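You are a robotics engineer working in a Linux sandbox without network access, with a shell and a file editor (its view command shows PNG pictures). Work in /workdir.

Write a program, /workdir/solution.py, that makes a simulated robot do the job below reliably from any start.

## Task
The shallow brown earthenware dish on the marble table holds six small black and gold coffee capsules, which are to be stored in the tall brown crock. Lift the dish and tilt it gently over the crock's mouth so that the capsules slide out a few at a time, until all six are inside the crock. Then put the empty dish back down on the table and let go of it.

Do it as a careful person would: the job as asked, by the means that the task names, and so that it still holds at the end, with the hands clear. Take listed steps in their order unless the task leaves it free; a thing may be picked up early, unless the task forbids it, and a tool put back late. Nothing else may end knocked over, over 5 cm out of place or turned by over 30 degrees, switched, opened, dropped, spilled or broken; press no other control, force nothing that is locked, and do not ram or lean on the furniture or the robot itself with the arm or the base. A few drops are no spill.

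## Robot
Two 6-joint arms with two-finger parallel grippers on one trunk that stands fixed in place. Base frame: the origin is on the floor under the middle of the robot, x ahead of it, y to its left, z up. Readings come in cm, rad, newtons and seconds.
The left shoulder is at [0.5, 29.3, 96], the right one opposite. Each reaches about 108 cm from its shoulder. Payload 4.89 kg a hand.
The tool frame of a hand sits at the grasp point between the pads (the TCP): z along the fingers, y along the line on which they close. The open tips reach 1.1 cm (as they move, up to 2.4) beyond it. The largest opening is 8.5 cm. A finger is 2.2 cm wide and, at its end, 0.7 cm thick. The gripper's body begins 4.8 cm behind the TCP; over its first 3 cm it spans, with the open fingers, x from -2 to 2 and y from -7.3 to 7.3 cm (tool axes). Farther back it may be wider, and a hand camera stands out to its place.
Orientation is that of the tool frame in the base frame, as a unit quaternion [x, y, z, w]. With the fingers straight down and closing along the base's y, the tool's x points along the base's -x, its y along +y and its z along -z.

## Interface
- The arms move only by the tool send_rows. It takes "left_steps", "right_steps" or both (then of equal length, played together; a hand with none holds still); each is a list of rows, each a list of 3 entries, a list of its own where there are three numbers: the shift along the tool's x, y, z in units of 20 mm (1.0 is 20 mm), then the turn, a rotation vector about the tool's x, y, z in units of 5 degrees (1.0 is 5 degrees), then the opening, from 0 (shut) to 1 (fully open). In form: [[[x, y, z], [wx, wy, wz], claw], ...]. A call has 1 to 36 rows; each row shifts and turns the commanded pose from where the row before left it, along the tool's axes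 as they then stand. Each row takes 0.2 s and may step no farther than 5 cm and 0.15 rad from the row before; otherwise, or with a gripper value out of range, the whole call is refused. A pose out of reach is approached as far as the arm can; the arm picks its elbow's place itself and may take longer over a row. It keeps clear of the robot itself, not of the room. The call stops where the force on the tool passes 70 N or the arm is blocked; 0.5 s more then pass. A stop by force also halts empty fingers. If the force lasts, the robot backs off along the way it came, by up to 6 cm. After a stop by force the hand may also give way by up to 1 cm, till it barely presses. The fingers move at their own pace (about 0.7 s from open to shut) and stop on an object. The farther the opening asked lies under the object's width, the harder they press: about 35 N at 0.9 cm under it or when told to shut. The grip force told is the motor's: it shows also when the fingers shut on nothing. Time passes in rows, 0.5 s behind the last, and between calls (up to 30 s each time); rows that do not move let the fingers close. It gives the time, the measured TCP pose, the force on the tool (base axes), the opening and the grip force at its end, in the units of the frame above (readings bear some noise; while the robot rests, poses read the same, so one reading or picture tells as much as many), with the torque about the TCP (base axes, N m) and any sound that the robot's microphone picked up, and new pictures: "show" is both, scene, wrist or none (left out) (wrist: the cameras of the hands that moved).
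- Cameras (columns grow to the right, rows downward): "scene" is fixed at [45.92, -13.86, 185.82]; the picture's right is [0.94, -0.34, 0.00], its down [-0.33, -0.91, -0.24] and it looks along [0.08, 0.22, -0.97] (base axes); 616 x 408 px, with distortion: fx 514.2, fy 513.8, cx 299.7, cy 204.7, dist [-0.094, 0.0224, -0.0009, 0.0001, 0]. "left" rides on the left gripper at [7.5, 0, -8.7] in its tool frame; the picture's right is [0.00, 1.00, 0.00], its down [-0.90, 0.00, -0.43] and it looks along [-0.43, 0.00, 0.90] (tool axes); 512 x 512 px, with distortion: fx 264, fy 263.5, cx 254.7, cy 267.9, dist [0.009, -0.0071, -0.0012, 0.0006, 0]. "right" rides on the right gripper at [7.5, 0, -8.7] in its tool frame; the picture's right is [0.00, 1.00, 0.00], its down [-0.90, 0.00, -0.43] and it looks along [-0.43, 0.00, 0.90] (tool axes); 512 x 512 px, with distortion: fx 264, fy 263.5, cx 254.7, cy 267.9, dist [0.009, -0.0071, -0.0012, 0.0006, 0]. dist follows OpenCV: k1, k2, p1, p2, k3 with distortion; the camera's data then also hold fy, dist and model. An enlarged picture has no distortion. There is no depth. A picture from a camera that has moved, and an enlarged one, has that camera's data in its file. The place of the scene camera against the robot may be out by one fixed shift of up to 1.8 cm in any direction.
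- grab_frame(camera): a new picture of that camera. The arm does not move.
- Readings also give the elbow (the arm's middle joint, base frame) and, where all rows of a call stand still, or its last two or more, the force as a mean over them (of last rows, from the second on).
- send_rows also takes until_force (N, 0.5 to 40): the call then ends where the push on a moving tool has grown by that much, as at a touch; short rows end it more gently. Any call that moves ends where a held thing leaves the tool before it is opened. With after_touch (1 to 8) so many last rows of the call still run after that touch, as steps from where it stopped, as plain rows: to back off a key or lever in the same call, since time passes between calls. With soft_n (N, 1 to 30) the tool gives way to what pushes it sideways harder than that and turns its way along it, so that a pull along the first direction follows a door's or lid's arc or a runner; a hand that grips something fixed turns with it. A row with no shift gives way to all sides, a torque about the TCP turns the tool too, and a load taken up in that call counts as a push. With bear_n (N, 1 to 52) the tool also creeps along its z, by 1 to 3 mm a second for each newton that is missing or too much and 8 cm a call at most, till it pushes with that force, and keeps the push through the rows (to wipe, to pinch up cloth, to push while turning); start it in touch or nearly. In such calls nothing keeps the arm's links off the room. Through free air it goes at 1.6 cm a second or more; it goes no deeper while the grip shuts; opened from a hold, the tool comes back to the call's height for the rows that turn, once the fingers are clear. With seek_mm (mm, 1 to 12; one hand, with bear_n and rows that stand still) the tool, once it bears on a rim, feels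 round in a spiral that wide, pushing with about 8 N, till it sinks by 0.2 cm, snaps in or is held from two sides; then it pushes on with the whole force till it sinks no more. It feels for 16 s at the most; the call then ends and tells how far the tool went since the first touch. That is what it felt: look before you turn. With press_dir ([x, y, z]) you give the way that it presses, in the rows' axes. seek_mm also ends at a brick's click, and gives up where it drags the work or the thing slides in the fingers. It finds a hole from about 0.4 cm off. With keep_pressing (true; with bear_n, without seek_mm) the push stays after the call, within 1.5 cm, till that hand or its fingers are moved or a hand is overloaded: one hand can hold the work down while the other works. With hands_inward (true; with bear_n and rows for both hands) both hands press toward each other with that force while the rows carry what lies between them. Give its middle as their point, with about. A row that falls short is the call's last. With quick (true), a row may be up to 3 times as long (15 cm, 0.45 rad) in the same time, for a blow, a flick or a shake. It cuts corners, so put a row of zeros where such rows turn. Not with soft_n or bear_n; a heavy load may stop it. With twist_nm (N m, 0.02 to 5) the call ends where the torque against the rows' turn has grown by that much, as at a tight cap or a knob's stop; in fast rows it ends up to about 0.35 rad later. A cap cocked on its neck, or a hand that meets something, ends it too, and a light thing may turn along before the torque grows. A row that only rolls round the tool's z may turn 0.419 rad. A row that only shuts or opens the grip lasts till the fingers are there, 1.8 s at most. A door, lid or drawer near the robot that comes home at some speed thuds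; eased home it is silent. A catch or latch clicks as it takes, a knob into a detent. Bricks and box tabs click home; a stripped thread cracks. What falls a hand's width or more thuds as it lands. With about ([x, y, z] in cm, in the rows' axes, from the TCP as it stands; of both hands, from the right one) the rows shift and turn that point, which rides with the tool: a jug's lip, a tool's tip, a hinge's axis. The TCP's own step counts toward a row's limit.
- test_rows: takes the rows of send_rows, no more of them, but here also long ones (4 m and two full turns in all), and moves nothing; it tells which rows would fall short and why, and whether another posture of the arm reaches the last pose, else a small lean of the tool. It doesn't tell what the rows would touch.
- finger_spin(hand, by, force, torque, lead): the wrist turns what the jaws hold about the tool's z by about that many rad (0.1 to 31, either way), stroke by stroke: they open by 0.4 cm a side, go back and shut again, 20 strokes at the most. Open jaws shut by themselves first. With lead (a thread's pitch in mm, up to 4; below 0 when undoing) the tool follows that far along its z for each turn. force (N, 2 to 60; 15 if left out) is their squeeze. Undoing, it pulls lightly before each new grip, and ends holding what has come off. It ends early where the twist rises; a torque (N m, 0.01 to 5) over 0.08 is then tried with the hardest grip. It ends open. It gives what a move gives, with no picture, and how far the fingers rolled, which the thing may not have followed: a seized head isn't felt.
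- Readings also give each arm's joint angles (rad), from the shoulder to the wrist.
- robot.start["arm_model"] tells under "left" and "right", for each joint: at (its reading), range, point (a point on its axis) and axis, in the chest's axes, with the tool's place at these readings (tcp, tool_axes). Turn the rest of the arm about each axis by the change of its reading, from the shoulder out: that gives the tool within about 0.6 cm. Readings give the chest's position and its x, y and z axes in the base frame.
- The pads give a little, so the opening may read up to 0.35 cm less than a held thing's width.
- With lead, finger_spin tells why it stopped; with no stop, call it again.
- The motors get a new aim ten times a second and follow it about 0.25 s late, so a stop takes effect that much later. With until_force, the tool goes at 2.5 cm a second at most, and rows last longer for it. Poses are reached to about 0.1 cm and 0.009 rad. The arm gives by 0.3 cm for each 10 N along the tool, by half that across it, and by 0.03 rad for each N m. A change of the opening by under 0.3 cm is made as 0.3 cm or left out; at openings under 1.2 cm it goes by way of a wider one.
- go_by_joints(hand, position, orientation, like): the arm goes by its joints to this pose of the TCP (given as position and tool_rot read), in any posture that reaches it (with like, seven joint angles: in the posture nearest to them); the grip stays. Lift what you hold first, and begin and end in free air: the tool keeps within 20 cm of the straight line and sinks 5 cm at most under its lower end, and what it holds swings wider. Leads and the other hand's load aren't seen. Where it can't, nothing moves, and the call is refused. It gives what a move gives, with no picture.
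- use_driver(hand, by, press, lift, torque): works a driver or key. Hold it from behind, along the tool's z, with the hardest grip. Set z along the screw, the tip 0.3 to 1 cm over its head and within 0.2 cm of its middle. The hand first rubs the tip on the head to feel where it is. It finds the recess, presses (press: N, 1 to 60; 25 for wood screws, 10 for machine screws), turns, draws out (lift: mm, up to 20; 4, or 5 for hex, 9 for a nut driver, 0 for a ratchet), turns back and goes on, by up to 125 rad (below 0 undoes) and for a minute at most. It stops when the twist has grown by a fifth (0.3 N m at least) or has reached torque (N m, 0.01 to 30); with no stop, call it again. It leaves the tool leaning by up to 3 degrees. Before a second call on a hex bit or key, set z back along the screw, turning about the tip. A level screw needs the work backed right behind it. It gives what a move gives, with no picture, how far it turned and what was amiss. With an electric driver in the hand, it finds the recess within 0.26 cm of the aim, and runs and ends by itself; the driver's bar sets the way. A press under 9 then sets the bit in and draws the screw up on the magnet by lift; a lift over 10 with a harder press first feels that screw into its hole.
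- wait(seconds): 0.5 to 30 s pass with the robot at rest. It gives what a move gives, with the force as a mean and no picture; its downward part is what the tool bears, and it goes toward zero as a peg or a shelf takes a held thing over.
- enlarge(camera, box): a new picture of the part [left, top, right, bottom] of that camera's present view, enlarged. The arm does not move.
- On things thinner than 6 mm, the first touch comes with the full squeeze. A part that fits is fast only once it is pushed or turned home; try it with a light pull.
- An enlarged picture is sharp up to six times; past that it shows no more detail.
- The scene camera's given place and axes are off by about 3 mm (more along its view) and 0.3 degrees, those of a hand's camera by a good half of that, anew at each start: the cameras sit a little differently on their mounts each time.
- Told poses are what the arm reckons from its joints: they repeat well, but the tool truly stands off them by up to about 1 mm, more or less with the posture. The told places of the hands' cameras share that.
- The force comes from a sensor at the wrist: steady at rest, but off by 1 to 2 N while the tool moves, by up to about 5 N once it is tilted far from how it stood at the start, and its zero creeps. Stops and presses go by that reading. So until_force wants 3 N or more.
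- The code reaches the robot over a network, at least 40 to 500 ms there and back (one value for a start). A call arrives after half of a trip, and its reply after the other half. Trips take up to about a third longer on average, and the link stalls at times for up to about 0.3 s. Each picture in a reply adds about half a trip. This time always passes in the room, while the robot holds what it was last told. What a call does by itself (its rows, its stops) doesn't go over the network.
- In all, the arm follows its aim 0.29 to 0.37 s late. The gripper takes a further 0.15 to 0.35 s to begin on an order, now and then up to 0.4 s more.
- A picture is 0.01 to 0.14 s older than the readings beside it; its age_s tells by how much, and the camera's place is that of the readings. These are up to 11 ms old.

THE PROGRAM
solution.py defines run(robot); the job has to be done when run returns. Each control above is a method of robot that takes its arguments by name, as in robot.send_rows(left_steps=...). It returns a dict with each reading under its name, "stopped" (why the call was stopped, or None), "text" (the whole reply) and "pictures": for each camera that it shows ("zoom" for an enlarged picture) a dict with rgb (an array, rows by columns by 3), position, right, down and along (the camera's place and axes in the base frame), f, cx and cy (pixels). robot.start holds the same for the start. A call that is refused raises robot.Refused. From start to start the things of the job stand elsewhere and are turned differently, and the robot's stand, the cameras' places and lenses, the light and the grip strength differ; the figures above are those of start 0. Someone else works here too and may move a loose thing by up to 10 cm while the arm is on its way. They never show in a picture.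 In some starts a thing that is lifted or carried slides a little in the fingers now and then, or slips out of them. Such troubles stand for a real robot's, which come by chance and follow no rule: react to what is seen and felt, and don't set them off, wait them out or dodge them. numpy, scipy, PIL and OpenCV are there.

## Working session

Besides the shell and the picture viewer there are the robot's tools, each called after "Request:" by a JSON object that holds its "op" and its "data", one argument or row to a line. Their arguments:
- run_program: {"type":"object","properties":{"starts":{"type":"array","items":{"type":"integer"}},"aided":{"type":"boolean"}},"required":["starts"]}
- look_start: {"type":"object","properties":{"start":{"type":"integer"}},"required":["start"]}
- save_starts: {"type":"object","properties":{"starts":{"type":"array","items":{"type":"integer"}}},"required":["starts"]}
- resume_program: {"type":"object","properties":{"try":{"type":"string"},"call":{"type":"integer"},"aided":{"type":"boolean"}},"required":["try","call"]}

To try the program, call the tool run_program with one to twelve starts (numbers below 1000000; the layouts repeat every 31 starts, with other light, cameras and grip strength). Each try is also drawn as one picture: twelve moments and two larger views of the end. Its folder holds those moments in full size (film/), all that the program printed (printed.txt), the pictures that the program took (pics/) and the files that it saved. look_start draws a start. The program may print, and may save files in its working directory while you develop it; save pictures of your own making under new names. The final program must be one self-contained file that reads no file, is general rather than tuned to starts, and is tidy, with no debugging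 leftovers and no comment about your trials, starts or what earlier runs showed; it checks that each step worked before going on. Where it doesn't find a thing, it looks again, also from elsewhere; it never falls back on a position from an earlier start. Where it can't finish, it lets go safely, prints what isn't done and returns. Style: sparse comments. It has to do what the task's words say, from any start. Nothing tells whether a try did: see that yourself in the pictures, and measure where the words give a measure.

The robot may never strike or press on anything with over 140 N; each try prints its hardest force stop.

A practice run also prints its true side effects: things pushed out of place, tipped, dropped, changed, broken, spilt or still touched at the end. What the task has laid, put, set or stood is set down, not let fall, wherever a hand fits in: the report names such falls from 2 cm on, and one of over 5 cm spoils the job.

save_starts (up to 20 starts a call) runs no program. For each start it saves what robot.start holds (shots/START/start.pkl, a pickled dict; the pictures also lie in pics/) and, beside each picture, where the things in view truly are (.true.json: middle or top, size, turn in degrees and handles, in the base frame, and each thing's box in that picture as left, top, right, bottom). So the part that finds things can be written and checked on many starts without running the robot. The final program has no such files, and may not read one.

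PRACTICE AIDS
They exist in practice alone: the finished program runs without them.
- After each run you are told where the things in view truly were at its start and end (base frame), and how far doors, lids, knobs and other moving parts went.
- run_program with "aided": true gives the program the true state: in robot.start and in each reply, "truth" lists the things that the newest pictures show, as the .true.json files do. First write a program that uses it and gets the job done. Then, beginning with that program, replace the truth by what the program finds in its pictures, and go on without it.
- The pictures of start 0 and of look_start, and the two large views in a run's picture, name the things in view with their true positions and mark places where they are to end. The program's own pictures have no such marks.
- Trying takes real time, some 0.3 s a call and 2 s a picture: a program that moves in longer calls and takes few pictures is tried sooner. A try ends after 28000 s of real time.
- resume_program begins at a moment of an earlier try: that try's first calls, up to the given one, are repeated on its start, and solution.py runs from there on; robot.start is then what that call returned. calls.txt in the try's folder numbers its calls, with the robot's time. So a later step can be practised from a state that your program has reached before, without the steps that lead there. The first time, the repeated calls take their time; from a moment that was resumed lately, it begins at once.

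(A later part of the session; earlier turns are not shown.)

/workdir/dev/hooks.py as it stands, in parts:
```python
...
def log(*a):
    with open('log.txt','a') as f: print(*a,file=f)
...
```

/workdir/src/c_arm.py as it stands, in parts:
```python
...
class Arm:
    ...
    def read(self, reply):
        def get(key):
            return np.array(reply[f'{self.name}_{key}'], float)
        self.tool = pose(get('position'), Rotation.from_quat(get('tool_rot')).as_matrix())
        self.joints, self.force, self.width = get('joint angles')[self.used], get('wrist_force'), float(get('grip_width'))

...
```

```bash
cd /workdir; cat runs/009_start3/log.txt | cut -c1-200; ls runs/009_start0 runs/009_start0/pics | head -60; cat dev/mont.py; cat dev/t5.py
```

```text
locate dish [69.77  4.35 79.  ] 0.54 0.7
locate crock [49.11 19.08 94.3 ] 0.79 0.82
  9.3 survey w8.53 F[ 0.  -0.5  0. ] dish[70.0, 4.3, 76.9] t0 err[-0.23  0.05] crockerr[0.1 0.1]
plan left (array([25, -1,  0]), 0.9411556740171494, 0.0, 70.00000000000001, 180)
locate dish [70.04  4.11 79.  ] 0.35 0.57
 15.4 pre w2.33 F[-0.5  0.   1.1] dish[70.0, 4.3, 76.9] t0 err[ 0.04 -0.19] crockerr[0.1 0.1]
 22.8 shut w0.99 F[-0.6 -0.2  0.9] dish[70.7, 3.5, 76.9] t0 err[-0.66  0.61] crockerr[0.1 0.1]
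 24.9 track 0.53 w0.99 F[-0.5 -0.1 -4.1] err[ 0.08 -0.07 -0.11] tilt 1/1 inhand[-0.8  7.4  6.1] crockerr[0.1 0.1]
 29.5 track 0.55 w0.99 F[-0.9 -0.1 -4.2] err[-0.16  0.13 -0.17] tilt 1/0 inhand[-0.8  7.4  6.1] crockerr[0.1 0.1]
pour 0.0 70.00000000000001 180
 34.8 track 0.58 w0.99 F[ 0.  -0.6 -3.7] err[-0.1   0.2  -0.22] tilt 1/0 inhand[-0.8  7.4  6.1] crockerr[0.1 0.1]
        in 0 (-13.6 -5.9 5.0 t0) (-17.0 -3.4 5.0 t0) (-9.6 -5.2 5.0 t0) (-14.0 3.4 5.0 t0) (-9.0 0.8 5.0 t0) (-12.9 -0.3 5.0 t0)
tilt 20
 40.0 track 0.54 w0.99 F[-0.1 -0.1 -4.2] err[ 0.04  0.23 -0.33] tilt 20/21 inhand[-0.8  7.4  6.1] crockerr[0.1 0.1]
        in 0 (-11.1 -6.0 6.1 t21) (-12.8 -2.8 6.7 t21) (-8.4 -3.9 5.0 t21) (-9.0 4.3 5.3 t21) (-7.4 1.0 4.7 t21) (-10.5 -0.2 5.9 t21)
tilt 35
 44.3 track 0.53 w0.99 F[-0.5 -0.5 -4.8] err[ 0.09  0.17 -0.39] tilt 35/35 inhand[-0.8  7.4  6.1] crockerr[0.1 0.1]
        in 0 (-10.6 -5.9 6.5 t35) (-12.1 -2.8 7.5 t35) (-8.2 -3.7 4.8 t35) (-8.9 4.4 5.2 t35) (-7.5 1.2 4.2 t35) (-10.2 -0.1 6.1 t35)
tilt 45
 47.6 track 0.54 w0.99 F[-0.4 -0.5 -5.8] err[-0.15 -0.04 -0.19] tilt 45/45 inhand[-0.8  7.4  6.1] crockerr[0.1 0.1]
        in 0 (-9.9 -5.7 6.9 t45) (-11.2 -2.6 8.2 t45) (-7.8 -3.6 4.9 t45) (-8.5 4.6 5.4 t45) (-7.2 1.3 4.2 t45) (-9.5 0.1 6.5 t45)
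tilt 55
 50.8 track 0.55 w0.99 F[-0.2 -0.2 -6.1] err[-0.11 -0.09 -0.19] tilt 55/55 inhand[-0.8  7.4  6.1] crockerr[0.1 0.1]
        in 0 (-8.7 -5.9 7.1 t56) (-9.8 -2.9 8.6 t55) (-6.8 -2.6 4.3 t55) (-7.5 4.2 5.4 t55) (-6.5 1.0 4.0 t55) (-8.4 -0.3 6.7 t56)
    heard: thud
tilt 62
 53.4 track 0.54 w0.96 F[-0.5 -0.2 -6.2] err[-0.23 -0.18 -0.2 ] tilt 61/61 inhand[-0.8  7.6  5.9] crockerr[0.1 0.1]
        in 1 (-3.6 -2.4 2.8 t133) (-5.6 0.5 5.8 t98) (-5.8 -1.3 4.0 t61) (-6.6 3.8 5.4 t61) (-4.3 2.1 3.0 t133)
tilt 69
 56.1 track 0.55 w0.96 F[-0.4 -0.5 -6. ] err[-0.15 -0.18 -0.07] tilt 69/69 inhand[-0.8  7.6  6. ] crockerr[0.1 0.1]
        in 1 (-3.7 -2.5 2.5 t133) (-5.3 0.4 5.8 t105) (-5.7 -1.3 4.0 t70) (-6.2 3.7 5.4 t70) (-4.3 1.9 2.8 t141)
tilt 76
 58.8 track 0.56 w0.96 F[-0.4 -0.7 -6.9] err[-0.27 -0.21 -0.16] tilt 76/77 inhand[-0.8  7.6  5.9] crockerr[0.1 0.1]
        in 1 (-3.5 -2.4 2.3 t131) (-4.5 0.5 5.8 t113) (-5.3 -1.3 4.1 t77) (-5.6 3.8 5.6 t77) (-4.0 2.2 2.7 t148)
    heard: thud, thud, thud, thud
tilt 83
 61.5 track 0.57 w0.96 F[-0.2 -0.1 -6.6] err[-0.23 -0.15  0.03] tilt 83/83 inhand[-0.8  7.6  6. ] crockerr[0.1 0.1]
        in 6 
tilt 90
 64.1 track 0.56 w0.96 F[ 0.1 -0.2 -7.3] err[-0.18 -0.21  0.  ] tilt 90/91 inhand[-0.8  7.6  5.9] crockerr[0.1 0.1]
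        in 6 
tilt 97
 66.8 track 0.55 w0.93 F[-0.2 -0.2 -7.4] err[ 0.02 -0.18 -0.08] tilt 96/96 inhand[-0.8  7.8  5.9] crockerr[0.1 0.1]
        in 6 
tilt 105
 69.7 track 0.53 w0.93 F[ 0.  -0.2 -7.6] err[-0.04 -0.23 -0.04] tilt 105/105 inhand[-0.8  7.8  5.9] crockerr[0.1 0.1]
        in 6 
 78.1 track 0.38 w0.71 F[-0.6 -0.1 -3.4] err[-0.08 -0.28  0.18] tilt 4/6 inhand[-0.8  8.3  6. ] crockerr[0.1 0.1]
        in 6 
 83.1 track 0.36 w0.65 F[-0.6 -0.1 -3.5] err[-0.12 -0.31  0.17] tilt 2/5 inhand[-0.8  8.5  5.9] crockerr[0.1 0.1]
        in 6 
 87.1 track 0.39 w0.65 F[-0.5 -0.1 -3.5] err[-0.06 -0.59  0.11] tilt 1/3 inhand[-1.3  8.7  5.9] crockerr[0.1 0.1]
        in 6 
   STOPPED stopped in row 9 (left hand): the force on the tool changed by as much as was asked; the commanded pose now lies on the row's line, as far along as the tool got
 89.9 down w0.59 F[-0.4 -0.3 -1.1] err[-0.01 -0.57  0.09] tilt 1/3 inhand[-1.3  8.6  5.8] crockerr[0.1 0.1]
        in 6 
 97.5 end w2.39 F[-0.2 -0.4  0.2] dish[70.3, 4.6, 76.9] t0 err[-0.26 -0.49] crockerr[0.1 0.1]
        in 6 
runs/009_start0:
calls.txt
film
film.png
log.txt
pics
printed.txt
rec.pkl
solution.py

runs/009_start0/pics:
000_left.json
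000_left.png
000_right.json
000_right.png
000_scene.json
000_scene.png
004_right.json
004_right.png
006_right.json
006_right.png
008_right.json
008_right.png
011_right.json
011_right.png
017_right.json
017_right.png
020_right.json
020_right.png
023_right.json
023_right.png
026_right.json
026_right.png
028_right.json
028_right.png
031_right.json
031_right.png
033_right.json
033_right.png
036_right.json
036_right.png
038_right.json
038_right.png
041_right.json
041_right.png
043_right.json
043_right.png
046_right.json
046_right.png
048_right.json
048_right.png
051_right.json
051_right.png
054_right.json
054_right.png
057_right.json
057_right.png
059_right.json
059_right.png
import sys,cv2,numpy as np
out,cols,size=sys.argv[1],int(sys.argv[2]),int(sys.argv[3]); ims=[]
for f in sys.argv[4:]:
    im=cv2.imread(f); h,w=im.shape[:2]; k=size/max(h,w); im=cv2.resize(im,(int(round(w*k)),int(round(h*k))),interpolation=cv2.INTER_AREA if k<1 else cv2.INTER_CUBIC)
    cv2.putText(im,f.split('/')[-1][:-4],(4,16),0,0.5,(0,255,255),1); ims.append(im)
H=max(i.shape[0] for i in ims); W=max(i.shape[1] for i in ims)
rows=(len(ims)+cols-1)//cols; m=np.zeros((rows*H,cols*W,3),np.uint8)
for k,im in enumerate(ims): m[k//cols*H:k//cols*H+im.shape[0],k%cols*W:k%cols*W+im.shape[1]]=im
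cv2.imwrite(out,m)
import pickle,json,glob,time
from PIL import Image
def load(f):
    c={k:(np.array(v) if isinstance(v,list) else v) for k,v in json.load(open(f[:-4]+'.json')).items()}; c['rgb']=np.array(Image.open(f).convert('RGB')); return c
def tool_of(c):
    R=np.column_stack([c['right'],c['down'],c['along']])@CAMERA_AXES.T; return pose(c['position']-R@CAMERA_AT,R)
ims=[]
for f,w in(('runs/003_start0/pics/002_right.png',8.5),('runs/004_start0/pics/002_right.png',3.4),('runs/007_start0/pics/197_right.png',1.2)):
    c=load(f); m=finger_mask(c,tool_of(c),w); im=c['rgb'].copy(); im[m,1]+=40; ims.append(im)
cv2.imwrite('dev/a.png',np.hstack(ims)[:,:,::-1])
for sn in(0,13,29,25,16,3):
    pics,T,_=pickle.load(open(f'runs/008_start{sn}/pics.pkl','rb')); D=np.array(T[0]['centre'])+[0,0,2.2]; C=np.array(T[1]['centre'])+[0,0,10]
    for c in pics: c['fingers']=finger_mask(c,tool_of(c),8.5)
    t=time.time()
    d,s=find_round(pics[2],'dish',D*[1,1,0]+[3,2,79],14); c,s2=find_round(pics[2],'crock',C*[1,1,0]+[3,2,94.3],14)
    F,q=fit_rim(pics,pose(d),DISH_R,[.5,.5,.7,0,0,0]); G,q2=fit_rim(pics,pose(c),MOUTH_R,[.5,.5,.7,0,0,0],inward=True)
    print(sn,np.round(d-D,1),round(s,2),np.round(F[:3,3]-D,2),round(q,2),'|',np.round(c-C,1),round(s2,2),np.round(G[:3,3]-C,2),round(q2,2),round(time.time()-t,1))
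```

View /workdir/start0/pics/000_scene.png

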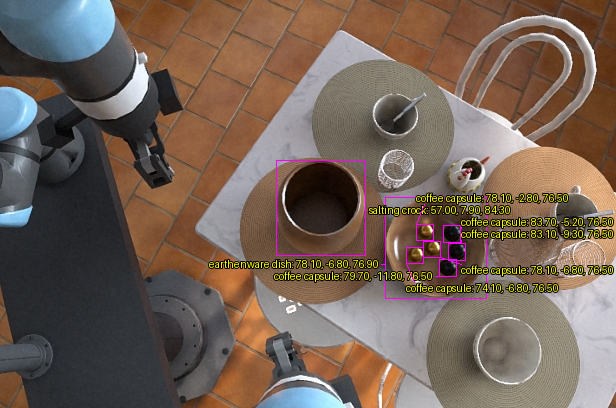

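```bash
cd /workdir; ls runs/009_start3/pics/*.png | tr '\n' ' '; python3 dev/mont.py dev/a.png 4 400 $(ls runs/009_start3/pics/0*_left.png | sed -n '4,7p;12p;15p;17p;19,23p'); cat runs/009_start3/calls.txt | cut -c1-150 | head -70
```

```text
runs/009_start3/pics/000_left.png runs/009_start3/pics/000_right.png runs/009_start3/pics/000_scene.png runs/009_start3/pics/004_left.png runs/009_start3/pics/006_left.png runs/009_start3/pics/008_left.png runs/009_start3/pics/011_left.png runs/009_start3/pics/017_left.png runs/009_start3/pics/020_left.png runs/009_start3/pics/023_left.png runs/009_start3/pics/026_left.png runs/009_start3/pics/028_left.png runs/009_start3/pics/031_left.png runs/009_start3/pics/033_left.png runs/009_start3/pics/036_left.png runs/009_start3/pics/038_left.png runs/009_start3/pics/041_left.png runs/009_start3/pics/043_left.png runs/009_start3/pics/046_left.png runs/009_start3/pics/048_left.png runs/009_start3/pics/051_left.png runs/009_start3/pics/054_left.png runs/009_start3/pics/056_left.png runs/009_start3/pics/059_left.png 1 3.5 s send_rows
2 5.5 s send_rows
3 5.7 s grab_frame
4 7.6 s send_rows
5 7.7 s grab_frame
6 9.3 s send_rows
7 9.4 s grab_frame
8 15.4 s send_rows
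9 15.6 s grab_frame
10 17.1 s send_rows
11 19.9 s send_rows
12 22.8 s send_rows
13 24.9 s send_rows
14 25.0 s grab_frame
15 29.5 s send_rows
16 29.6 s grab_frame
17 34.8 s send_rows
18 34.9 s grab_frame
19 40.0 s send_rows
20 40.2 s grab_frame
21 44.3 s send_rows
22 44.5 s grab_frame
23 47.6 s send_rows
24 47.7 s grab_frame
25 50.8 s send_rows
26 50.9 s grab_frame
27 53.4 s send_rows
28 53.6 s grab_frame
29 56.1 s send_rows
30 56.2 s grab_frame
31 58.8 s send_rows
32 59.0 s grab_frame
33 61.5 s send_rows
34 61.6 s grab_frame
35 64.1 s send_rows
36 64.3 s grab_frame
37 66.8 s send_rows
38 67.0 s grab_frame
39 69.7 s send_rows
40 69.8 s grab_frame
41 78.1 s send_rows
42 78.2 s grab_frame
43 83.1 s send_rows
44 83.2 s grab_frame
45 87.1 s send_rows
46 87.3 s grab_frame
47 89.9 s send_rows
48 92.4 s send_rows
49 95.0 s send_rows
50 97.5 s send_rows
```

View /workdir/dev/a.png

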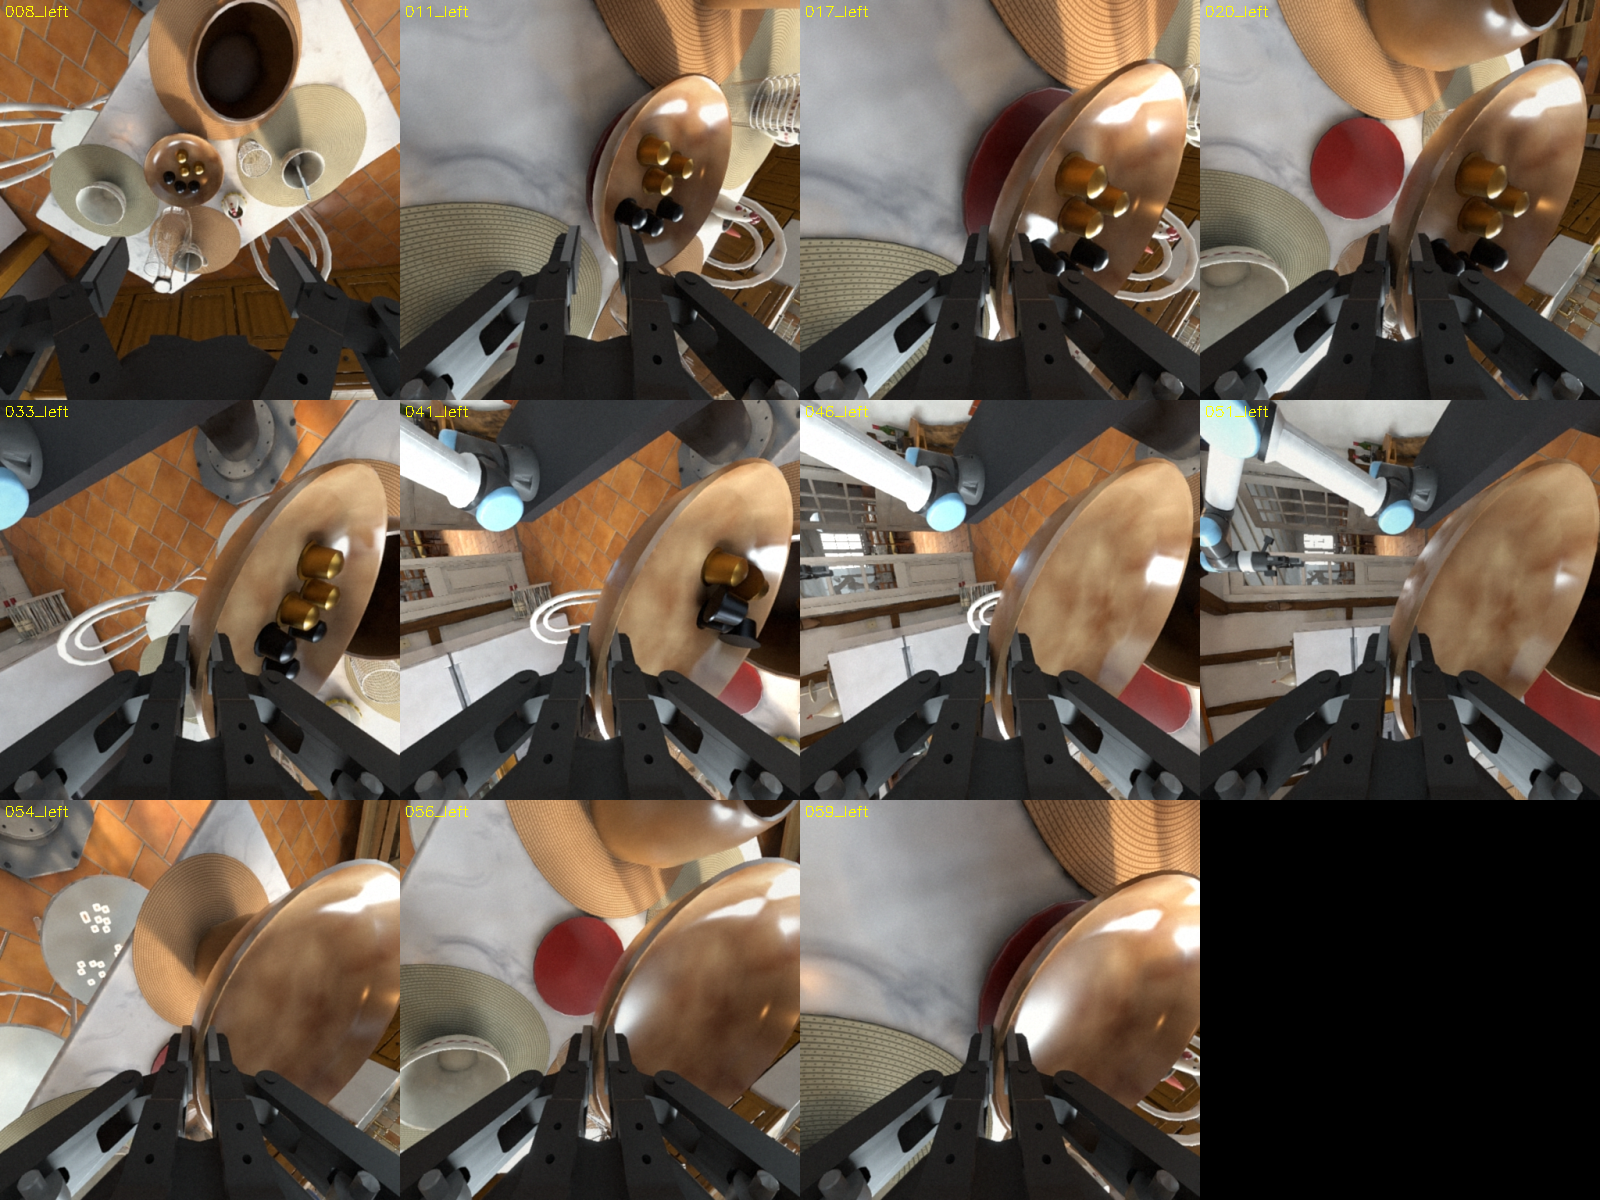

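Request:
{"op": "run_program", "data": {
  "starts": [1,2,4,5,6,7,8,9,10,11],
  "aided": true
}}

```text
start 1: the program ran to its end; ended at 112 s after 51 calls; force stops 0; side effects: none; picture: runs/010_start1/film.png
truly, at the start (base frame, cm): earthenware dish middle [75.0, -0.1, 76.9], turned 180.0 degrees; salting crock middle [54.0, 14.7, 84.3], turned 180.0 degrees; coffee capsule middle [80.0, -2.6, 76.5], turned 101.0 degrees; coffee capsule middle [76.6, -5.1, 76.5], turned 129.0 degrees; coffee capsule middle [80.6, 1.5, 76.5], turned 177.0 degrees; coffee capsule middle [71.0, -0.1, 76.5], turned 180.0 degrees; coffee capsule middle [75.0, 3.9, 76.5], turned 180.0 degrees; coffee capsule middle [75.0, -0.1, 76.5], turned 180.0 degrees
truly, at the end (base frame, cm): earthenware dish middle [75.0, -0.2, 76.9], turned 180.0 degrees; salting crock middle [54.0, 14.7, 84.3], turned 180.0 degrees; coffee capsule middle [56.4, 12.9, 76.4], turned -46.0 degrees; coffee capsule middle [54.7, 10.3, 76.3], turned 9.0 degrees; coffee capsule middle [53.6, 19.1, 76.4], turned 99.0 degrees; coffee capsule middle [51.1, 17.8, 76.3], turned -14.0 degrees; coffee capsule middle [50.2, 13.1, 76.3], turned -7.0 degrees; coffee capsule middle [58.3, 15.0, 76.3], turned -144.0 degrees; coffee bowl middle [79.5, -24.8, 78.3], turned 180.0 degrees; water carafe middle [92.2, -6.8, 87.6], turned 180.0 degrees; woven place mat middle [80.8, -27.3, 74.1], turned 172.0 degrees; ribbed glass middle [72.3, 17.7, 80.0], turned -180.0 degrees; ribbed glass middle [99.5, -13.3, 81.7], turned 180.0 degrees; china hen egg cup middle [89.3, 12.7, 78.4], turned -165.0 degrees; woven place mat middle [52.5, 13.2, 74.2], turned -131.0 degrees; marble table middle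 [80.2, 1.7, 37.0], turned 126.0 degrees

start 2: the program ran to its end; ended at 20 s after 11 calls; force stops 0; side effects: tea dish is still touched; picture: runs/010_start2/film.png
truly, at the start (base frame, cm): earthenware dish middle [67.0, -11.8, 76.9], turned 180.0 degrees; salting crock middle [45.9, 2.9, 84.3], turned -180.0 degrees; coffee capsule middle [72.0, -14.3, 76.5], turned 101.0 degrees; coffee capsule middle [68.6, -16.8, 76.5], turned 129.0 degrees; coffee capsule middle [72.6, -10.2, 76.5], turned 177.0 degrees; coffee capsule middle [63.0, -11.8, 76.5], turned 180.0 degrees; coffee capsule middle [67.0, -7.8, 76.5], turned 180.0 degrees; coffee capsule middle [67.0, -11.8, 76.5], turned 180.0 degrees; teaspoon middle [71.8, 18.3, 80.1], turned -171.0 degrees
truly, at the end (base frame, cm): earthenware dish middle [67.0, -11.9, 76.9], turned 180.0 degrees; salting crock middle [45.9, 2.9, 84.3], turned -180.0 degrees; coffee capsule middle [72.0, -14.4, 76.5], turned 101.0 degrees; coffee capsule middle [68.6, -16.9, 76.5], turned 129.0 degrees; coffee capsule middle [72.6, -10.3, 76.5], turned 177.0 degrees; coffee capsule middle [63.0, -11.9, 76.5], turned 180.0 degrees; coffee capsule middle [67.0, -7.9, 76.5], turned 180.0 degrees; coffee capsule middle [67.0, -11.9, 76.5], turned 180.0 degrees; red trivet middle [67.0, -11.8, 74.3], turned 180.0 degrees; coffee bowl middle [71.5, -36.5, 78.3], turned 180.0 degrees; marble table middle [72.2, -10.0, 37.0], turned 126.0 degrees; woven place mat middle [72.8, -39.0, 74.1], turned 172.0 degrees; water carafe middle [84.2, -18.5, 87.6], turned 180.0 degrees; ribbed glass middle [64.2, 6.0, 80.0], turned -180.0 degrees; woven place mat middle [44.5, 1.5, 74.2], turned -131.0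 degrees; china hen egg cup middle [81.3, 1.0, 78.4], turned -165.0 degrees
Not done: the arm was stopped on its way

start 4: the program ran to its end; ended at 100 s after 50 calls; force stops 0; side effects: none; picture: runs/010_start4/film.png
truly, at the start (base frame, cm): earthenware dish middle [83.0, -11.8, 76.9], turned 180.0 degrees; salting crock middle [61.9, 2.9, 84.3], turned 180.0 degrees; coffee capsule middle [88.0, -14.3, 76.5], turned 101.0 degrees; coffee capsule middle [84.6, -16.8, 76.5], turned 129.0 degrees; coffee capsule middle [88.6, -10.2, 76.5], turned 177.0 degrees; coffee capsule middle [79.0, -11.8, 76.5], turned 180.0 degrees; coffee capsule middle [83.0, -7.8, 76.5], turned 180.0 degrees; coffee capsule middle [83.0, -11.8, 76.5], turned 180.0 degrees
truly, at the end (base frame, cm): earthenware dish middle [83.2, -11.8, 76.9], turned 180.0 degrees; salting crock middle [61.9, 2.9, 84.3], turned 180.0 degrees; coffee capsule middle [61.6, 6.1, 76.3], turned -50.0 degrees; coffee capsule middle [58.5, 1.2, 76.3], turned 60.0 degrees; coffee capsule middle [66.9, 3.3, 76.3], turned 156.0 degrees; coffee capsule middle [62.8, 1.7, 76.3], turned -133.0 degrees; coffee capsule middle [66.2, 0.5, 76.3], turned -53.0 degrees; coffee capsule middle [64.8, 5.5, 76.3], turned -129.0 degrees; ribbed glass middle [80.2, 6.0, 80.0], turned 180.0 degrees; woven place mat middle [60.5, 1.5, 74.2], turned -131.0 degrees; water carafe middle [100.2, -18.5, 87.6], turned 180.0 degrees; coffee bowl middle [87.5, -36.5, 78.3], turned 180.0 degrees; china hen egg cup middle [97.3, 1.0, 78.4], turned -165.0 degrees; woven place mat middle [88.8, -39.0, 74.1], turned 172.0 degrees; marble table middle [88.2, -10.0, 37.0], turned 126.0 degrees

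start 5: the program ran to its end; ended at 95 s after 50 calls; force stops 0; side effects: none; picture: runs/010_start5/film.png
truly, at the start (base frame, cm): earthenware dish middle [70.8, -11.8, 76.9], turned 180.0 degrees; salting crock middle [49.7, 2.9, 84.3], turned 180.0 degrees; coffee capsule middle [75.8, -14.3, 76.5], turned 101.0 degrees; coffee capsule middle [72.4, -16.8, 76.5], turned 129.0 degrees; coffee capsule middle [76.4, -10.2, 76.5], turned 177.0 degrees; coffee capsule middle [66.8, -11.8, 76.5], turned 180.0 degrees; coffee capsule middle [70.8, -7.8, 76.5], turned 180.0 degrees; coffee capsule middle [70.8, -11.8, 76.5], turned 180.0 degrees
truly, at the end (base frame, cm): earthenware dish middle [71.2, -11.2, 76.9], turned 180.0 degrees; salting crock middle [49.7, 2.9, 84.3], turned 180.0 degrees; coffee capsule middle [46.1, 0.7, 76.2], turned 111.0 degrees; coffee capsule middle [49.1, -1.2, 76.2], turned -65.0 degrees; coffee capsule middle [51.9, 6.7, 76.4], turned -104.0 degrees; coffee capsule middle [53.0, -0.4, 76.3], turned 141.0 degrees; coffee capsule middle [46.6, 4.8, 76.4], turned 34.0 degrees; coffee capsule middle [53.6, 4.3, 76.3], turned 44.0 degrees; coffee bowl middle [75.3, -36.5, 78.3], turned 180.0 degrees; water carafe middle [88.0, -18.5, 87.6], turned 180.0 degrees; red trivet middle [70.8, -11.8, 74.3], turned 180.0 degrees; woven place mat middle [76.6, -39.0, 74.1], turned 172.0 degrees; ribbed glass middle [95.3, -25.0, 81.7], turned 180.0 degrees; ribbed glass middle [68.0, 6.0, 80.0], turned 180.0 degrees; china hen egg cup middle [85.1, 1.0, 78.4], turned -165.0 degrees; marble table middle [76.0, -10.0, 37.0], turned 126.0 degrees

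start 6: the program ran to its end; ended at 93 s after 50 calls; force stops 0; side effects: none; picture: runs/010_start6/film.png
truly, at the start (base frame, cm): earthenware dish middle [70.0, -24.8, 76.9], turned 180.0 degrees; salting crock middle [48.9, -10.1, 84.3], turned -180.0 degrees; coffee capsule middle [75.0, -27.3, 76.5], turned 101.0 degrees; coffee capsule middle [71.6, -29.8, 76.5], turned 129.0 degrees; coffee capsule middle [75.6, -23.2, 76.5], turned 177.0 degrees; coffee capsule middle [66.0, -24.8, 76.5], turned 180.0 degrees; coffee capsule middle [70.0, -20.8, 76.5], turned 180.0 degrees; coffee capsule middle [70.0, -24.8, 76.5], turned 180.0 degrees
truly, at the end (base frame, cm): earthenware dish middle [70.0, -25.0, 76.9], turned 180.0 degrees; salting crock middle [48.9, -10.1, 84.3], turned -180.0 degrees; coffee capsule middle [51.9, -8.8, 76.3], turned 32.0 degrees; coffee capsule middle [49.2, -10.9, 76.3], turned -121.0 degrees; coffee capsule middle [44.8, -9.4, 76.3], turned 179.0 degrees; coffee capsule middle [45.2, -12.5, 76.2], turned 3.0 degrees; coffee capsule middle [47.4, -14.8, 76.3], turned 34.0 degrees; coffee capsule middle [50.9, -13.9, 76.3], turned -159.0 degrees; coffee bowl middle [74.5, -49.5, 78.3], turned 180.0 degrees; water carafe middle [87.2, -31.5, 87.6], turned 180.0 degrees; woven place mat middle [75.8, -52.0, 74.1], turned 172.0 degrees; ribbed glass middle [94.5, -38.0, 81.7], turned 180.0 degrees; ribbed glass middle [67.2, -7.0, 80.0], turned -180.0 degrees; china hen egg cup middle [84.3, -12.0, 78.4], turned -165.0 degrees; marble table middle [75.2, -23.0, 37.0], turned 126.0 degrees; woven place mat middle [47.5, -11.5, 74.2], turned -131.0 degrees

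start 7: the program ran to its end; ended at 110 s after 50 calls; force stops 0; side effects: none; picture: runs/010_start7/film.png
truly, at the start (base frame, cm): earthenware dish middle [77.9, -6.8, 76.9], turned 180.0 degrees; salting crock middle [56.8, 7.9, 84.3], turned 180.0 degrees; coffee capsule middle [82.9, -9.3, 76.5], turned 101.0 degrees; coffee capsule middle [79.5, -11.8, 76.5], turned 129.0 degrees; coffee capsule middle [83.5, -5.2, 76.5], turned 177.0 degrees; coffee capsule middle [73.9, -6.8, 76.5], turned 180.0 degrees; coffee capsule middle [77.9, -2.8, 76.5], turned 180.0 degrees; coffee capsule middle [77.9, -6.8, 76.5], turned 180.0 degrees
truly, at the end (base frame, cm): earthenware dish middle [77.9, -6.7, 76.9], turned -180.0 degrees; salting crock middle [56.8, 7.9, 84.3], turned 180.0 degrees; coffee capsule middle [57.1, 9.7, 76.3], turned -162.0 degrees; coffee capsule middle [52.5, 7.9, 76.3], turned 89.0 degrees; coffee capsule middle [55.8, 6.5, 76.4], turned -126.0 degrees; coffee capsule middle [53.0, 11.2, 76.3], turned -140.0 degrees; coffee capsule middle [57.6, 4.4, 76.4], turned 131.0 degrees; coffee capsule middle [60.8, 6.0, 76.4], turned -176.0 degrees; coffee bowl middle [82.4, -31.5, 78.3], turned 180.0 degrees; water carafe middle [95.1, -13.5, 87.6], turned 180.0 degrees; ribbed glass middle [75.1, 11.0, 80.0], turned 180.0 degrees; woven place mat middle [83.7, -34.0, 74.1], turned 172.0 degrees; woven place mat middle [55.4, 6.5, 74.2], turned -131.0 degrees; china hen egg cup middle [92.2, 6.0, 78.4], turned -165.0 degrees; ribbed glass middle [102.4, -20.0, 81.7], turned 180.0 degrees; marble table middle [83.1, -5.0, 37.0], turned 126.0 degrees

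start 8: the program ran to its end; ended at 94 s after 50 calls; force stops 0; side effects: none; picture: runs/010_start8/film.png
truly, at the start (base frame, cm): earthenware dish middle [75.0, -13.3, 76.9], turned 180.0 degrees; salting crock middle [53.9, 1.4, 84.3], turned -180.0 degrees; coffee capsule middle [80.0, -15.8, 76.5], turned 101.0 degrees; coffee capsule middle [76.6, -18.3, 76.5], turned 129.0 degrees; coffee capsule middle [80.6, -11.7, 76.5], turned 177.0 degrees; coffee capsule middle [71.0, -13.3, 76.5], turned 180.0 degrees; coffee capsule middle [75.0, -9.3, 76.5], turned 180.0 degrees; coffee capsule middle [75.0, -13.3, 76.5], turned 180.0 degrees
truly, at the end (base frame, cm): earthenware dish middle [75.4, -12.8, 76.9], turned -179.0 degrees; salting crock middle [53.9, 1.4, 84.3], turned -180.0 degrees; coffee capsule middle [50.5, 1.3, 76.2], turned 175.0 degrees; coffee capsule middle [56.0, 4.3, 76.3], turned -96.0 degrees; coffee capsule middle [57.6, -1.0, 76.4], turned -63.0 degrees; coffee capsule middle [50.2, 4.2, 76.4], turned 25.0 degrees; coffee capsule middle [53.4, 5.9, 76.4], turned 157.0 degrees; coffee capsule middle [50.9, -1.8, 76.2], turned 43.0 degrees; coffee bowl middle [79.5, -38.0, 78.3], turned 180.0 degrees; red trivet middle [75.0, -13.3, 74.3], turned -180.0 degrees; water carafe middle [92.2, -20.0, 87.6], turned 180.0 degrees; woven place mat middle [80.8, -40.5, 74.1], turned 172.0 degrees; ribbed glass middle [72.2, 4.5, 80.0], turned -180.0 degrees; ribbed glass middle [99.5, -26.5, 81.7], turned 180.0 degrees; woven place mat middle [52.5, 0.0, 74.2], turned -131.0 degrees; china hen egg cup middle [89.3, -0.5, 78.4], turned -165.0 degrees

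start 9: the program ran to its end; ended at 117 s after 50 calls; force stops 0; side effects: none; picture: runs/010_start9/film.png
truly, at the start (base frame, cm): earthenware dish middle [67.2, -6.8, 76.9], turned 180.0 degrees; salting crock middle [46.1, 7.9, 84.3], turned 180.0 degrees; coffee capsule middle [72.2, -9.3, 76.5], turned 101.0 degrees; coffee capsule middle [68.8, -11.8, 76.5], turned 129.0 degrees; coffee capsule middle [72.8, -5.2, 76.5], turned 177.0 degrees; coffee capsule middle [63.2, -6.8, 76.5], turned 180.0 degrees; coffee capsule middle [67.2, -2.8, 76.5], turned 180.0 degrees; coffee capsule middle [67.2, -6.8, 76.5], turned 180.0 degrees
truly, at the end (base frame, cm): earthenware dish middle [67.7, -6.7, 76.9], turned 177.0 degrees; salting crock middle [46.1, 7.9, 84.3], turned 180.0 degrees; coffee capsule middle [45.2, 12.6, 76.3], turned 81.0 degrees; coffee capsule middle [46.6, 6.0, 76.3], turned 1.0 degrees; coffee capsule middle [48.2, 9.3, 76.3], turned 74.0 degrees; coffee capsule middle [50.4, 6.0, 76.3], turned -145.0 degrees; coffee capsule middle [45.0, 3.3, 76.2], turned -174.0 degrees; coffee capsule middle [41.2, 8.0, 76.2], turned -153.0 degrees; coffee bowl middle [71.7, -31.5, 78.3], turned 180.0 degrees; water carafe middle [84.4, -13.5, 87.6], turned 180.0 degrees; red trivet middle [67.2, -6.8, 74.3], turned 180.0 degrees; woven place mat middle [73.0, -34.0, 74.1], turned 172.0 degrees; ribbed glass middle [91.7, -20.0, 81.7], turned 180.0 degrees; ribbed glass middle [64.4, 11.0, 80.0], turned 180.0 degrees; china hen egg cup middle [81.5, 6.0, 78.4], turned -165.0 degrees; marble table middle [72.4, -5.0, 37.0], turned 126.0 degrees

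start 10: the program ran to its end; ended at 109 s after 51 calls; force stops 0; side effects: none; picture: runs/010_start10/film.png
truly, at the start (base frame, cm): earthenware dish middle [75.0, 0.0, 76.9], turned 180.0 degrees; salting crock middle [54.0, 14.8, 84.3], turned 180.0 degrees; coffee capsule middle [80.0, -2.5, 76.5], turned 101.0 degrees; coffee capsule middle [76.6, -5.0, 76.5], turned 129.0 degrees; coffee capsule middle [80.6, 1.6, 76.5], turned 177.0 degrees; coffee capsule middle [71.0, 0.0, 76.5], turned 180.0 degrees; coffee capsule middle [75.0, 4.0, 76.5], turned 180.0 degrees; coffee capsule middle [75.0, 0.0, 76.5], turned 180.0 degrees
truly, at the end (base frame, cm): earthenware dish middle [75.4, 0.2, 76.9], turned 176.0 degrees; salting crock middle [54.0, 14.8, 84.3], turned 180.0 degrees; coffee capsule middle [57.7, 16.7, 76.3], turned -155.0 degrees; coffee capsule middle [58.1, 11.8, 76.3], turned -74.0 degrees; coffee capsule middle [55.3, 18.5, 76.4], turned -36.0 degrees; coffee capsule middle [55.8, 10.0, 76.4], turned 32.0 degrees; coffee capsule middle [53.5, 11.5, 76.4], turned 51.0 degrees; coffee capsule middle [53.0, 16.2, 76.3], turned 166.0 degrees; coffee bowl middle [79.5, -24.7, 78.3], turned 180.0 degrees; water carafe middle [92.2, -6.7, 87.6], turned 180.0 degrees; woven place mat middle [80.8, -27.2, 74.1], turned 172.0 degrees; ribbed glass middle [99.5, -13.2, 81.7], turned 180.0 degrees; ribbed glass middle [72.3, 17.8, 80.0], turned -180.0 degrees; china hen egg cup middle [89.3, 12.8, 78.4], turned -165.0 degrees; woven place mat middle [52.5, 13.3, 74.2], turned -131.0 degrees; marble table middle [80.2, 1.8, 37.0], turned 126.0 degrees

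start 11: the program ran to its end; ended at 105 s after 50 calls; force stops 0; side effects: none; picture: runs/010_start11/film.png
truly, at the start (base frame, cm): earthenware dish middle [70.0, -16.4, 76.9], turned 180.0 degrees; salting crock middle [48.9, -1.7, 84.3], turned 180.0 degrees; coffee capsule middle [75.0, -18.9, 76.5], turned 101.0 degrees; coffee capsule middle [71.6, -21.4, 76.5], turned 129.0 degrees; coffee capsule middle [75.6, -14.8, 76.5], turned 177.0 degrees; coffee capsule middle [66.0, -16.4, 76.5], turned 180.0 degrees; coffee capsule middle [70.0, -12.4, 76.5], turned 180.0 degrees; coffee capsule middle [70.0, -16.4, 76.5], turned 180.0 degrees
truly, at the end (base frame, cm): earthenware dish middle [70.0, -16.7, 76.9], turned 180.0 degrees; salting crock middle [48.9, -1.7, 84.3], turned 180.0 degrees; coffee capsule middle [49.0, 1.6, 76.3], turned -68.0 degrees; coffee capsule middle [48.6, -6.7, 77.2], turned 151.0 degrees; coffee capsule middle [53.0, 1.2, 76.3], turned -28.0 degrees; coffee capsule middle [46.0, 0.1, 76.3], turned -104.0 degrees; coffee capsule middle [50.9, -5.2, 76.3], turned 5.0 degrees; coffee capsule middle [50.7, -1.5, 76.4], turned -111.0 degrees; coffee bowl middle [74.5, -41.1, 78.3], turned 180.0 degrees; water carafe middle [87.2, -23.1, 87.6], turned 180.0 degrees; woven place mat middle [75.8, -43.6, 74.1], turned 172.0 degrees; ribbed glass middle [67.2, 1.4, 80.0], turned 180.0 degrees; ribbed glass middle [94.5, -29.6, 81.7], turned 180.0 degrees; china hen egg cup middle [84.3, -3.6, 78.4], turned -165.0 degrees; marble table middle [75.2, -14.6, 37.0], turned 126.0 degrees; woven place mat middle [47.5, -3.1, 74.2], turned -131.0 degrees
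```

```bash
cd /workdir; cat > dev/wsum.py <<'E'
import sys,re,glob
for d in sys.argv[1:]:
    L=open(d+'/log.txt').read().split('\n'); print(d, [l for l in L if l.startswith('plan')][:1], [l[:40] for l in L if l.startswith('pour')])
    out=[];last=None
    for l in L:
        m=re.match(r'\s*([\d.]+) (\w+).* w([\d.]+) .*tilt (\d+)/(\d+) inhand\[(.*?)\]',l)
        if m:
            v=[float(x) for x in m[6].split()]; k=(m[3],)
            if last is None or abs(float(m[3])-last[0])>0.04 or max(abs(a-b) for a,b in zip(v,last[1]))>0.15:
                out.append('t%s(%s°) w%s %s'%(m[1],m[5],m[3],v)); last=(float(m[3]),v)
    print('   ','; '.join(out))
E
python3 dev/wsum.py runs/010_start*; cat runs/010_start2/log.txt; tail -3 runs/010_start2/calls.txt
```

```text
runs/010_start1 ['plan right (array([24, -1,  0]), 1.187155014793927, 1.3116136307869324, 180.0, 240)'] ['pour 1.4100898064461966 180.0 240']
    t32.3(2°) w1.23 [0.1, 7.7, 6.2]; t60.5(55°) w1.20 [0.3, 7.8, 6.0]; t96.2(0°) w1.20 [0.1, 7.8, 6.0]
runs/010_start10 ['plan right (array([24, -1,  0]), 1.187919245517537, 1.311793801284543, 180.0, 240)'] ['pour 1.45950125735442 180.0 240']
    t31.8(1°) w1.31 [-0.2, 7.5, 6.3]; t36.6(24°) w2.05 [0.0, 4.1, 10.7]; t42.3(14°) w1.15 [-1.9, 7.6, 7.7]; t47.8(27°) w0.90 [-1.5, 8.5, 6.6]; t52.4(34°) w0.80 [-1.5, 8.7, 6.3]; t55.8(41°) w0.77 [-0.7, 9.0, 5.7]; t88.1(14°) w0.77 [-1.3, 8.7, 6.2]
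runs/010_start11 ['plan right (array([24, -1,  0]), 0.9202368133324563, 0.7744884081949067, 119.99999999999999, 180)'] ['pour 1.0140424026023636 119.999999999999']
    t25.8(2°) w1.28 [0.2, 7.7, 6.3]; t50.2(44°) w1.20 [0.2, 8.0, 6.1]; t62.8(76°) w1.16 [0.2, 7.8, 6.1]; t65.8(83°) w1.16 [0.2, 8.0, 6.1]; t83.7(1°) w1.20 [0.2, 7.9, 6.1]
runs/010_start2 ['plan right (array([23, -1, 20]), 1.2309959500268182, 0.6750042004593323, 110.0, 210)'] []
    
runs/010_start4 ['plan right (array([20,  1,  0]), 1.5156057458821168, 0.23553803400812, -55.00000000000003, 180)'] ['pour 0.3258626697599897 -55.000000000000']
    t26.0(1°) w0.96 [-1.0, -7.5, 6.0]; t38.0(1°) w0.96 [-0.9, -7.4, 5.8]; t43.2(21°) w0.96 [-0.9, -7.4, 6.0]; t66.0(90°) w0.96 [-0.9, -7.6, 6.1]; t79.6(1°) w0.96 [-0.9, -7.4, 5.9]
runs/010_start5 ['plan right (array([25, -1,  0]), 0.9067381300836986, 0.8415496881333011, 190.0, 240)'] ['pour 0.8275436278917155 190.0 240']
    t23.6(1°) w0.99 [-1.0, 7.5, 6.1]; t48.9(55°) w0.96 [-0.9, 7.6, 5.9]
runs/010_start6 ['plan right (array([25, -1,  0]), 0.8128667801058524, 0.5167845499340586, 115.00000000000001, 180)'] ['pour 0.7830568898249837 115.000000000000']
    t23.6(3°) w1.00 [-0.7, 7.7, 6.0]
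runs/010_start7 ['plan right (array([22,  1,  0]), 1.3935629672812546, 0.34240956134454736, -50.0, 180)'] ['pour 0.34821422748147685 -50.0 180']
    t27.8(2°) w1.01 [0.8, -7.5, 6.0]; t64.1(69°) w0.97 [0.8, -7.6, 6.0]
runs/010_start8 ['plan right (array([23, -1, 20]), 1.220479760492695, 0.4577645443642574, 125.0, 210)'] ['pour 0.65227656687659 125.0 210']
    t24.2(2°) w1.05 [-1.7, 7.5, 5.8]; t34.0(1°) w0.95 [-1.7, 7.6, 5.9]; t52.2(62°) w0.95 [-1.7, 7.8, 5.9]; t54.8(67°) w0.93 [-1.5, 7.8, 6.1]; t59.9(84°) w0.93 [-1.4, 8.0, 6.1]; t76.2(7°) w0.80 [-0.7, 8.3, 6.1]
runs/010_start9 ['plan right (array([24, -1,  0]), 1.0980024935472987, 0.9183996920444186, 195.0, 240)'] ['pour 0.9351981037428734 195.0 240']
    t28.3(2°) w1.20 [-0.6, 7.5, 6.2]; t56.3(45°) w1.20 [-0.4, 7.6, 6.1]
locate dish [ 66.78 -12.18  79.  ] 0.47 0.6
locate crock [45.96  2.86 94.3 ] 0.77 0.71
  9.5 survey w8.53 F[-0.1  0.4  0.2] dish[67.0, -11.8, 76.9] t0 err[-0.22 -0.38] crockerr[ 0.1 -0. ]
plan right (array([23, -1, 20]), 1.2309959500268182, 0.6750042004593323, 110.0, 210)
locate dish [ 66.64 -12.44  79.  ] 0.3 0.47
 16.1 pre w2.36 F[-0.6  1.   0. ] dish[67.0, -11.8, 76.9] t0 err[-0.36 -0.64] crockerr[ 0.1 -0. ]
   STOPPED stopped in row 6 (right hand): the force on the tool changed by as much as was asked; the commanded pose now lies on the row's line, as far along as the tool got
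9 16.3 s grab_frame
10 18.0 s send_rows
11 20.0 s send_rows
```

```bash
cd /workdir; head -20 runs/010_start10/log.txt | cut -c1-170; python3 dev/mont.py dev/a.png 4 400 $(ls runs/010_start10/pics/0*_right.png | sed -n '6,9p')
```

```text
locate dish [74.68 -0.29 79.  ] 0.55 0.7
locate crock [53.96 14.54 94.3 ] 0.66 0.74
  9.9 survey w8.51 F[ 0.   0.  -0.2] dish[75.0, 0.0, 76.9] t0 err[-0.32 -0.29] crockerr[-0.  -0.3]
plan right (array([24, -1,  0]), 1.187919245517537, 1.311793801284543, 180.0, 240)
locate dish [75.03 -0.37 79.  ] 0.31 0.56
 22.3 pre w2.43 F[-0.9  1.1  0. ] dish[75.0, 0.0, 76.9] t0 err[ 0.03 -0.37] crockerr[-0.  -0.3]
 29.7 shut w1.31 F[-0.1  1.3  2.4] dish[75.1, -0.5, 76.9] t0 err[-0.07  0.13] crockerr[-0.  -0.3]
 31.8 track 0.52 w1.31 F[-0.9  1.  -5.2] err[ 0.12 -0.15  0.06] tilt 1/1 inhand[-0.2  7.5  6.3] crockerr[-0.  -0.3]
 36.6 track 0.32 w2.05 F[-0.9  1.  -5.5] err[0.11 0.2  5.69] tilt 7/24 inhand[ 0.   4.1 10.7] crockerr[-0.  -0.3]
pour 1.45950125735442 180.0 240
 42.3 track 0.33 w1.15 F[ 1.3 -0.3 -6.1] err[-1.55 -2.05  1.16] tilt 5/14 inhand[-1.9  7.6  7.7] crockerr[-0.  -0.3]
        in 0 (-15.9 -7.5 5.0 t108) (-15.4 -3.8 4.5 t14) (-13.1 -6.8 4.4 t14) (-8.3 0.3 2.3 t105) (-9.6 -5.4 3.5 t14) (-11.3 -2.3 3.4 t14)
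tilt 20
 47.8 track 0.30 w0.90 F[ 0.1  0.7 -5.6] err[ 0.59 -0.91 -0.46] tilt 25/27 inhand[-1.5  8.5  6.6] crockerr[-0.  -0.3]
        in 0 (-14.5 -7.1 8.2 t108) (-12.1 -2.9 6.3 t27) (-12.1 -6.6 7.1 t27) (-8.5 1.0 3.8 t115) (-9.3 -5.1 5.4 t27) (-9.1 -1.6 4.6 t27)
tilt 35
 52.4 track 0.32 w0.80 F[ 0.1  0.9 -5.7] err[ 1.2  -0.89 -0.81] tilt 36/34 inhand[-1.5  8.7  6.3] crockerr[-0.  -0.3]
        in 0 (-10.6 -6.3 8.8 t114) (-9.2 -1.6 6.8 t34) (-8.6 -5.3 7.4 t34) (-6.8 3.0 4.1 t123) (-6.3 -3.2 5.4 t34) (-6.8 0.3 4.9 t34)
tilt 45
 55.8 track 0.32 w0.77 F[ 0.4  1.2 -5.4] err[ 2.38 -0.73 -1.68] tilt 43/41 inhand[-0.7  9.   5.7] crockerr[-0.  -0.3]
```

View /workdir/dev/a.png

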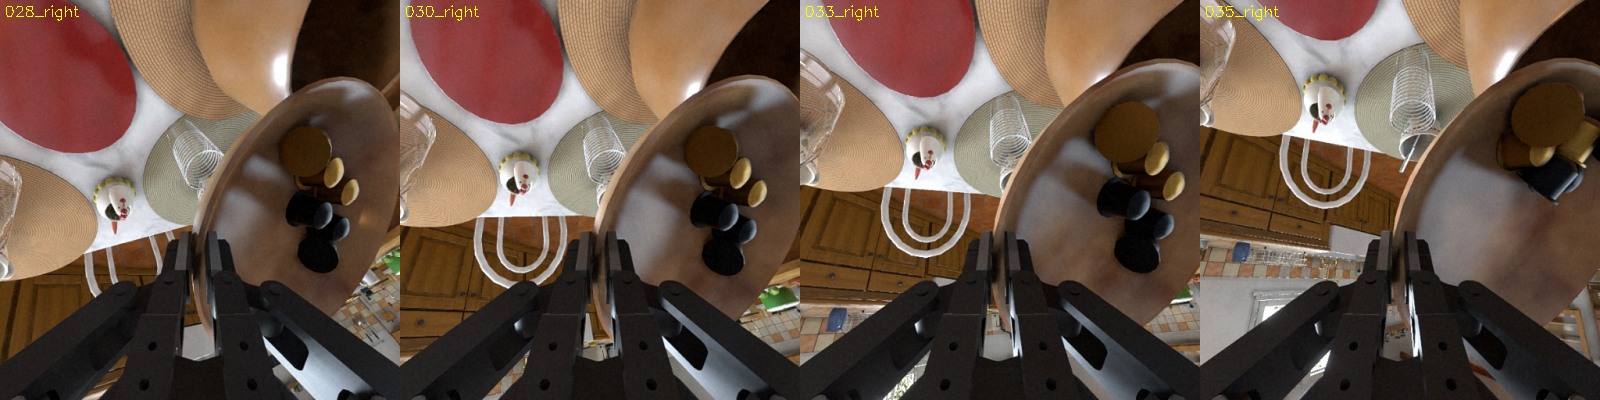

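```bash
cd /workdir; python3 dev/mont.py dev/a.png 4 400 runs/010_start10/pics/0{11,12,13,14,15,16,17,18,19,20,21,22,23,24,25,26,27}_right.png 2>/dev/null || ls runs/010_start10/pics/*.png | head -14;  python3 dev/mont.py dev/a.png 4 400 $(ls runs/010_start10/pics/0*_right.png | sed -n '5,8p'); ls runs/010_start10/pics/*.png | head -14 | xargs -n1 basename | tr '\n' ' '
```

```text
runs/010_start10/pics/000_left.png
runs/010_start10/pics/000_right.png
runs/010_start10/pics/000_scene.png
runs/010_start10/pics/004_left.png
runs/010_start10/pics/006_left.png
runs/010_start10/pics/008_left.png
runs/010_start10/pics/013_right.png
runs/010_start10/pics/019_right.png
runs/010_start10/pics/022_right.png
runs/010_start10/pics/025_right.png
runs/010_start10/pics/028_right.png
runs/010_start10/pics/030_right.png
runs/010_start10/pics/033_right.png
runs/010_start10/pics/035_right.png
000_left.png 000_right.png 000_scene.png 004_left.png 006_left.png 008_left.png 013_right.png 019_right.png 022_right.png 025_right.png 028_right.png 030_right.png 033_right.png 035_right.png 
```

```bash
cd /workdir; python3 dev/mont.py dev/a.png 4 400 runs/010_start10/pics/0{13,19,22,25}_right.png
```

```text
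(no output)
```

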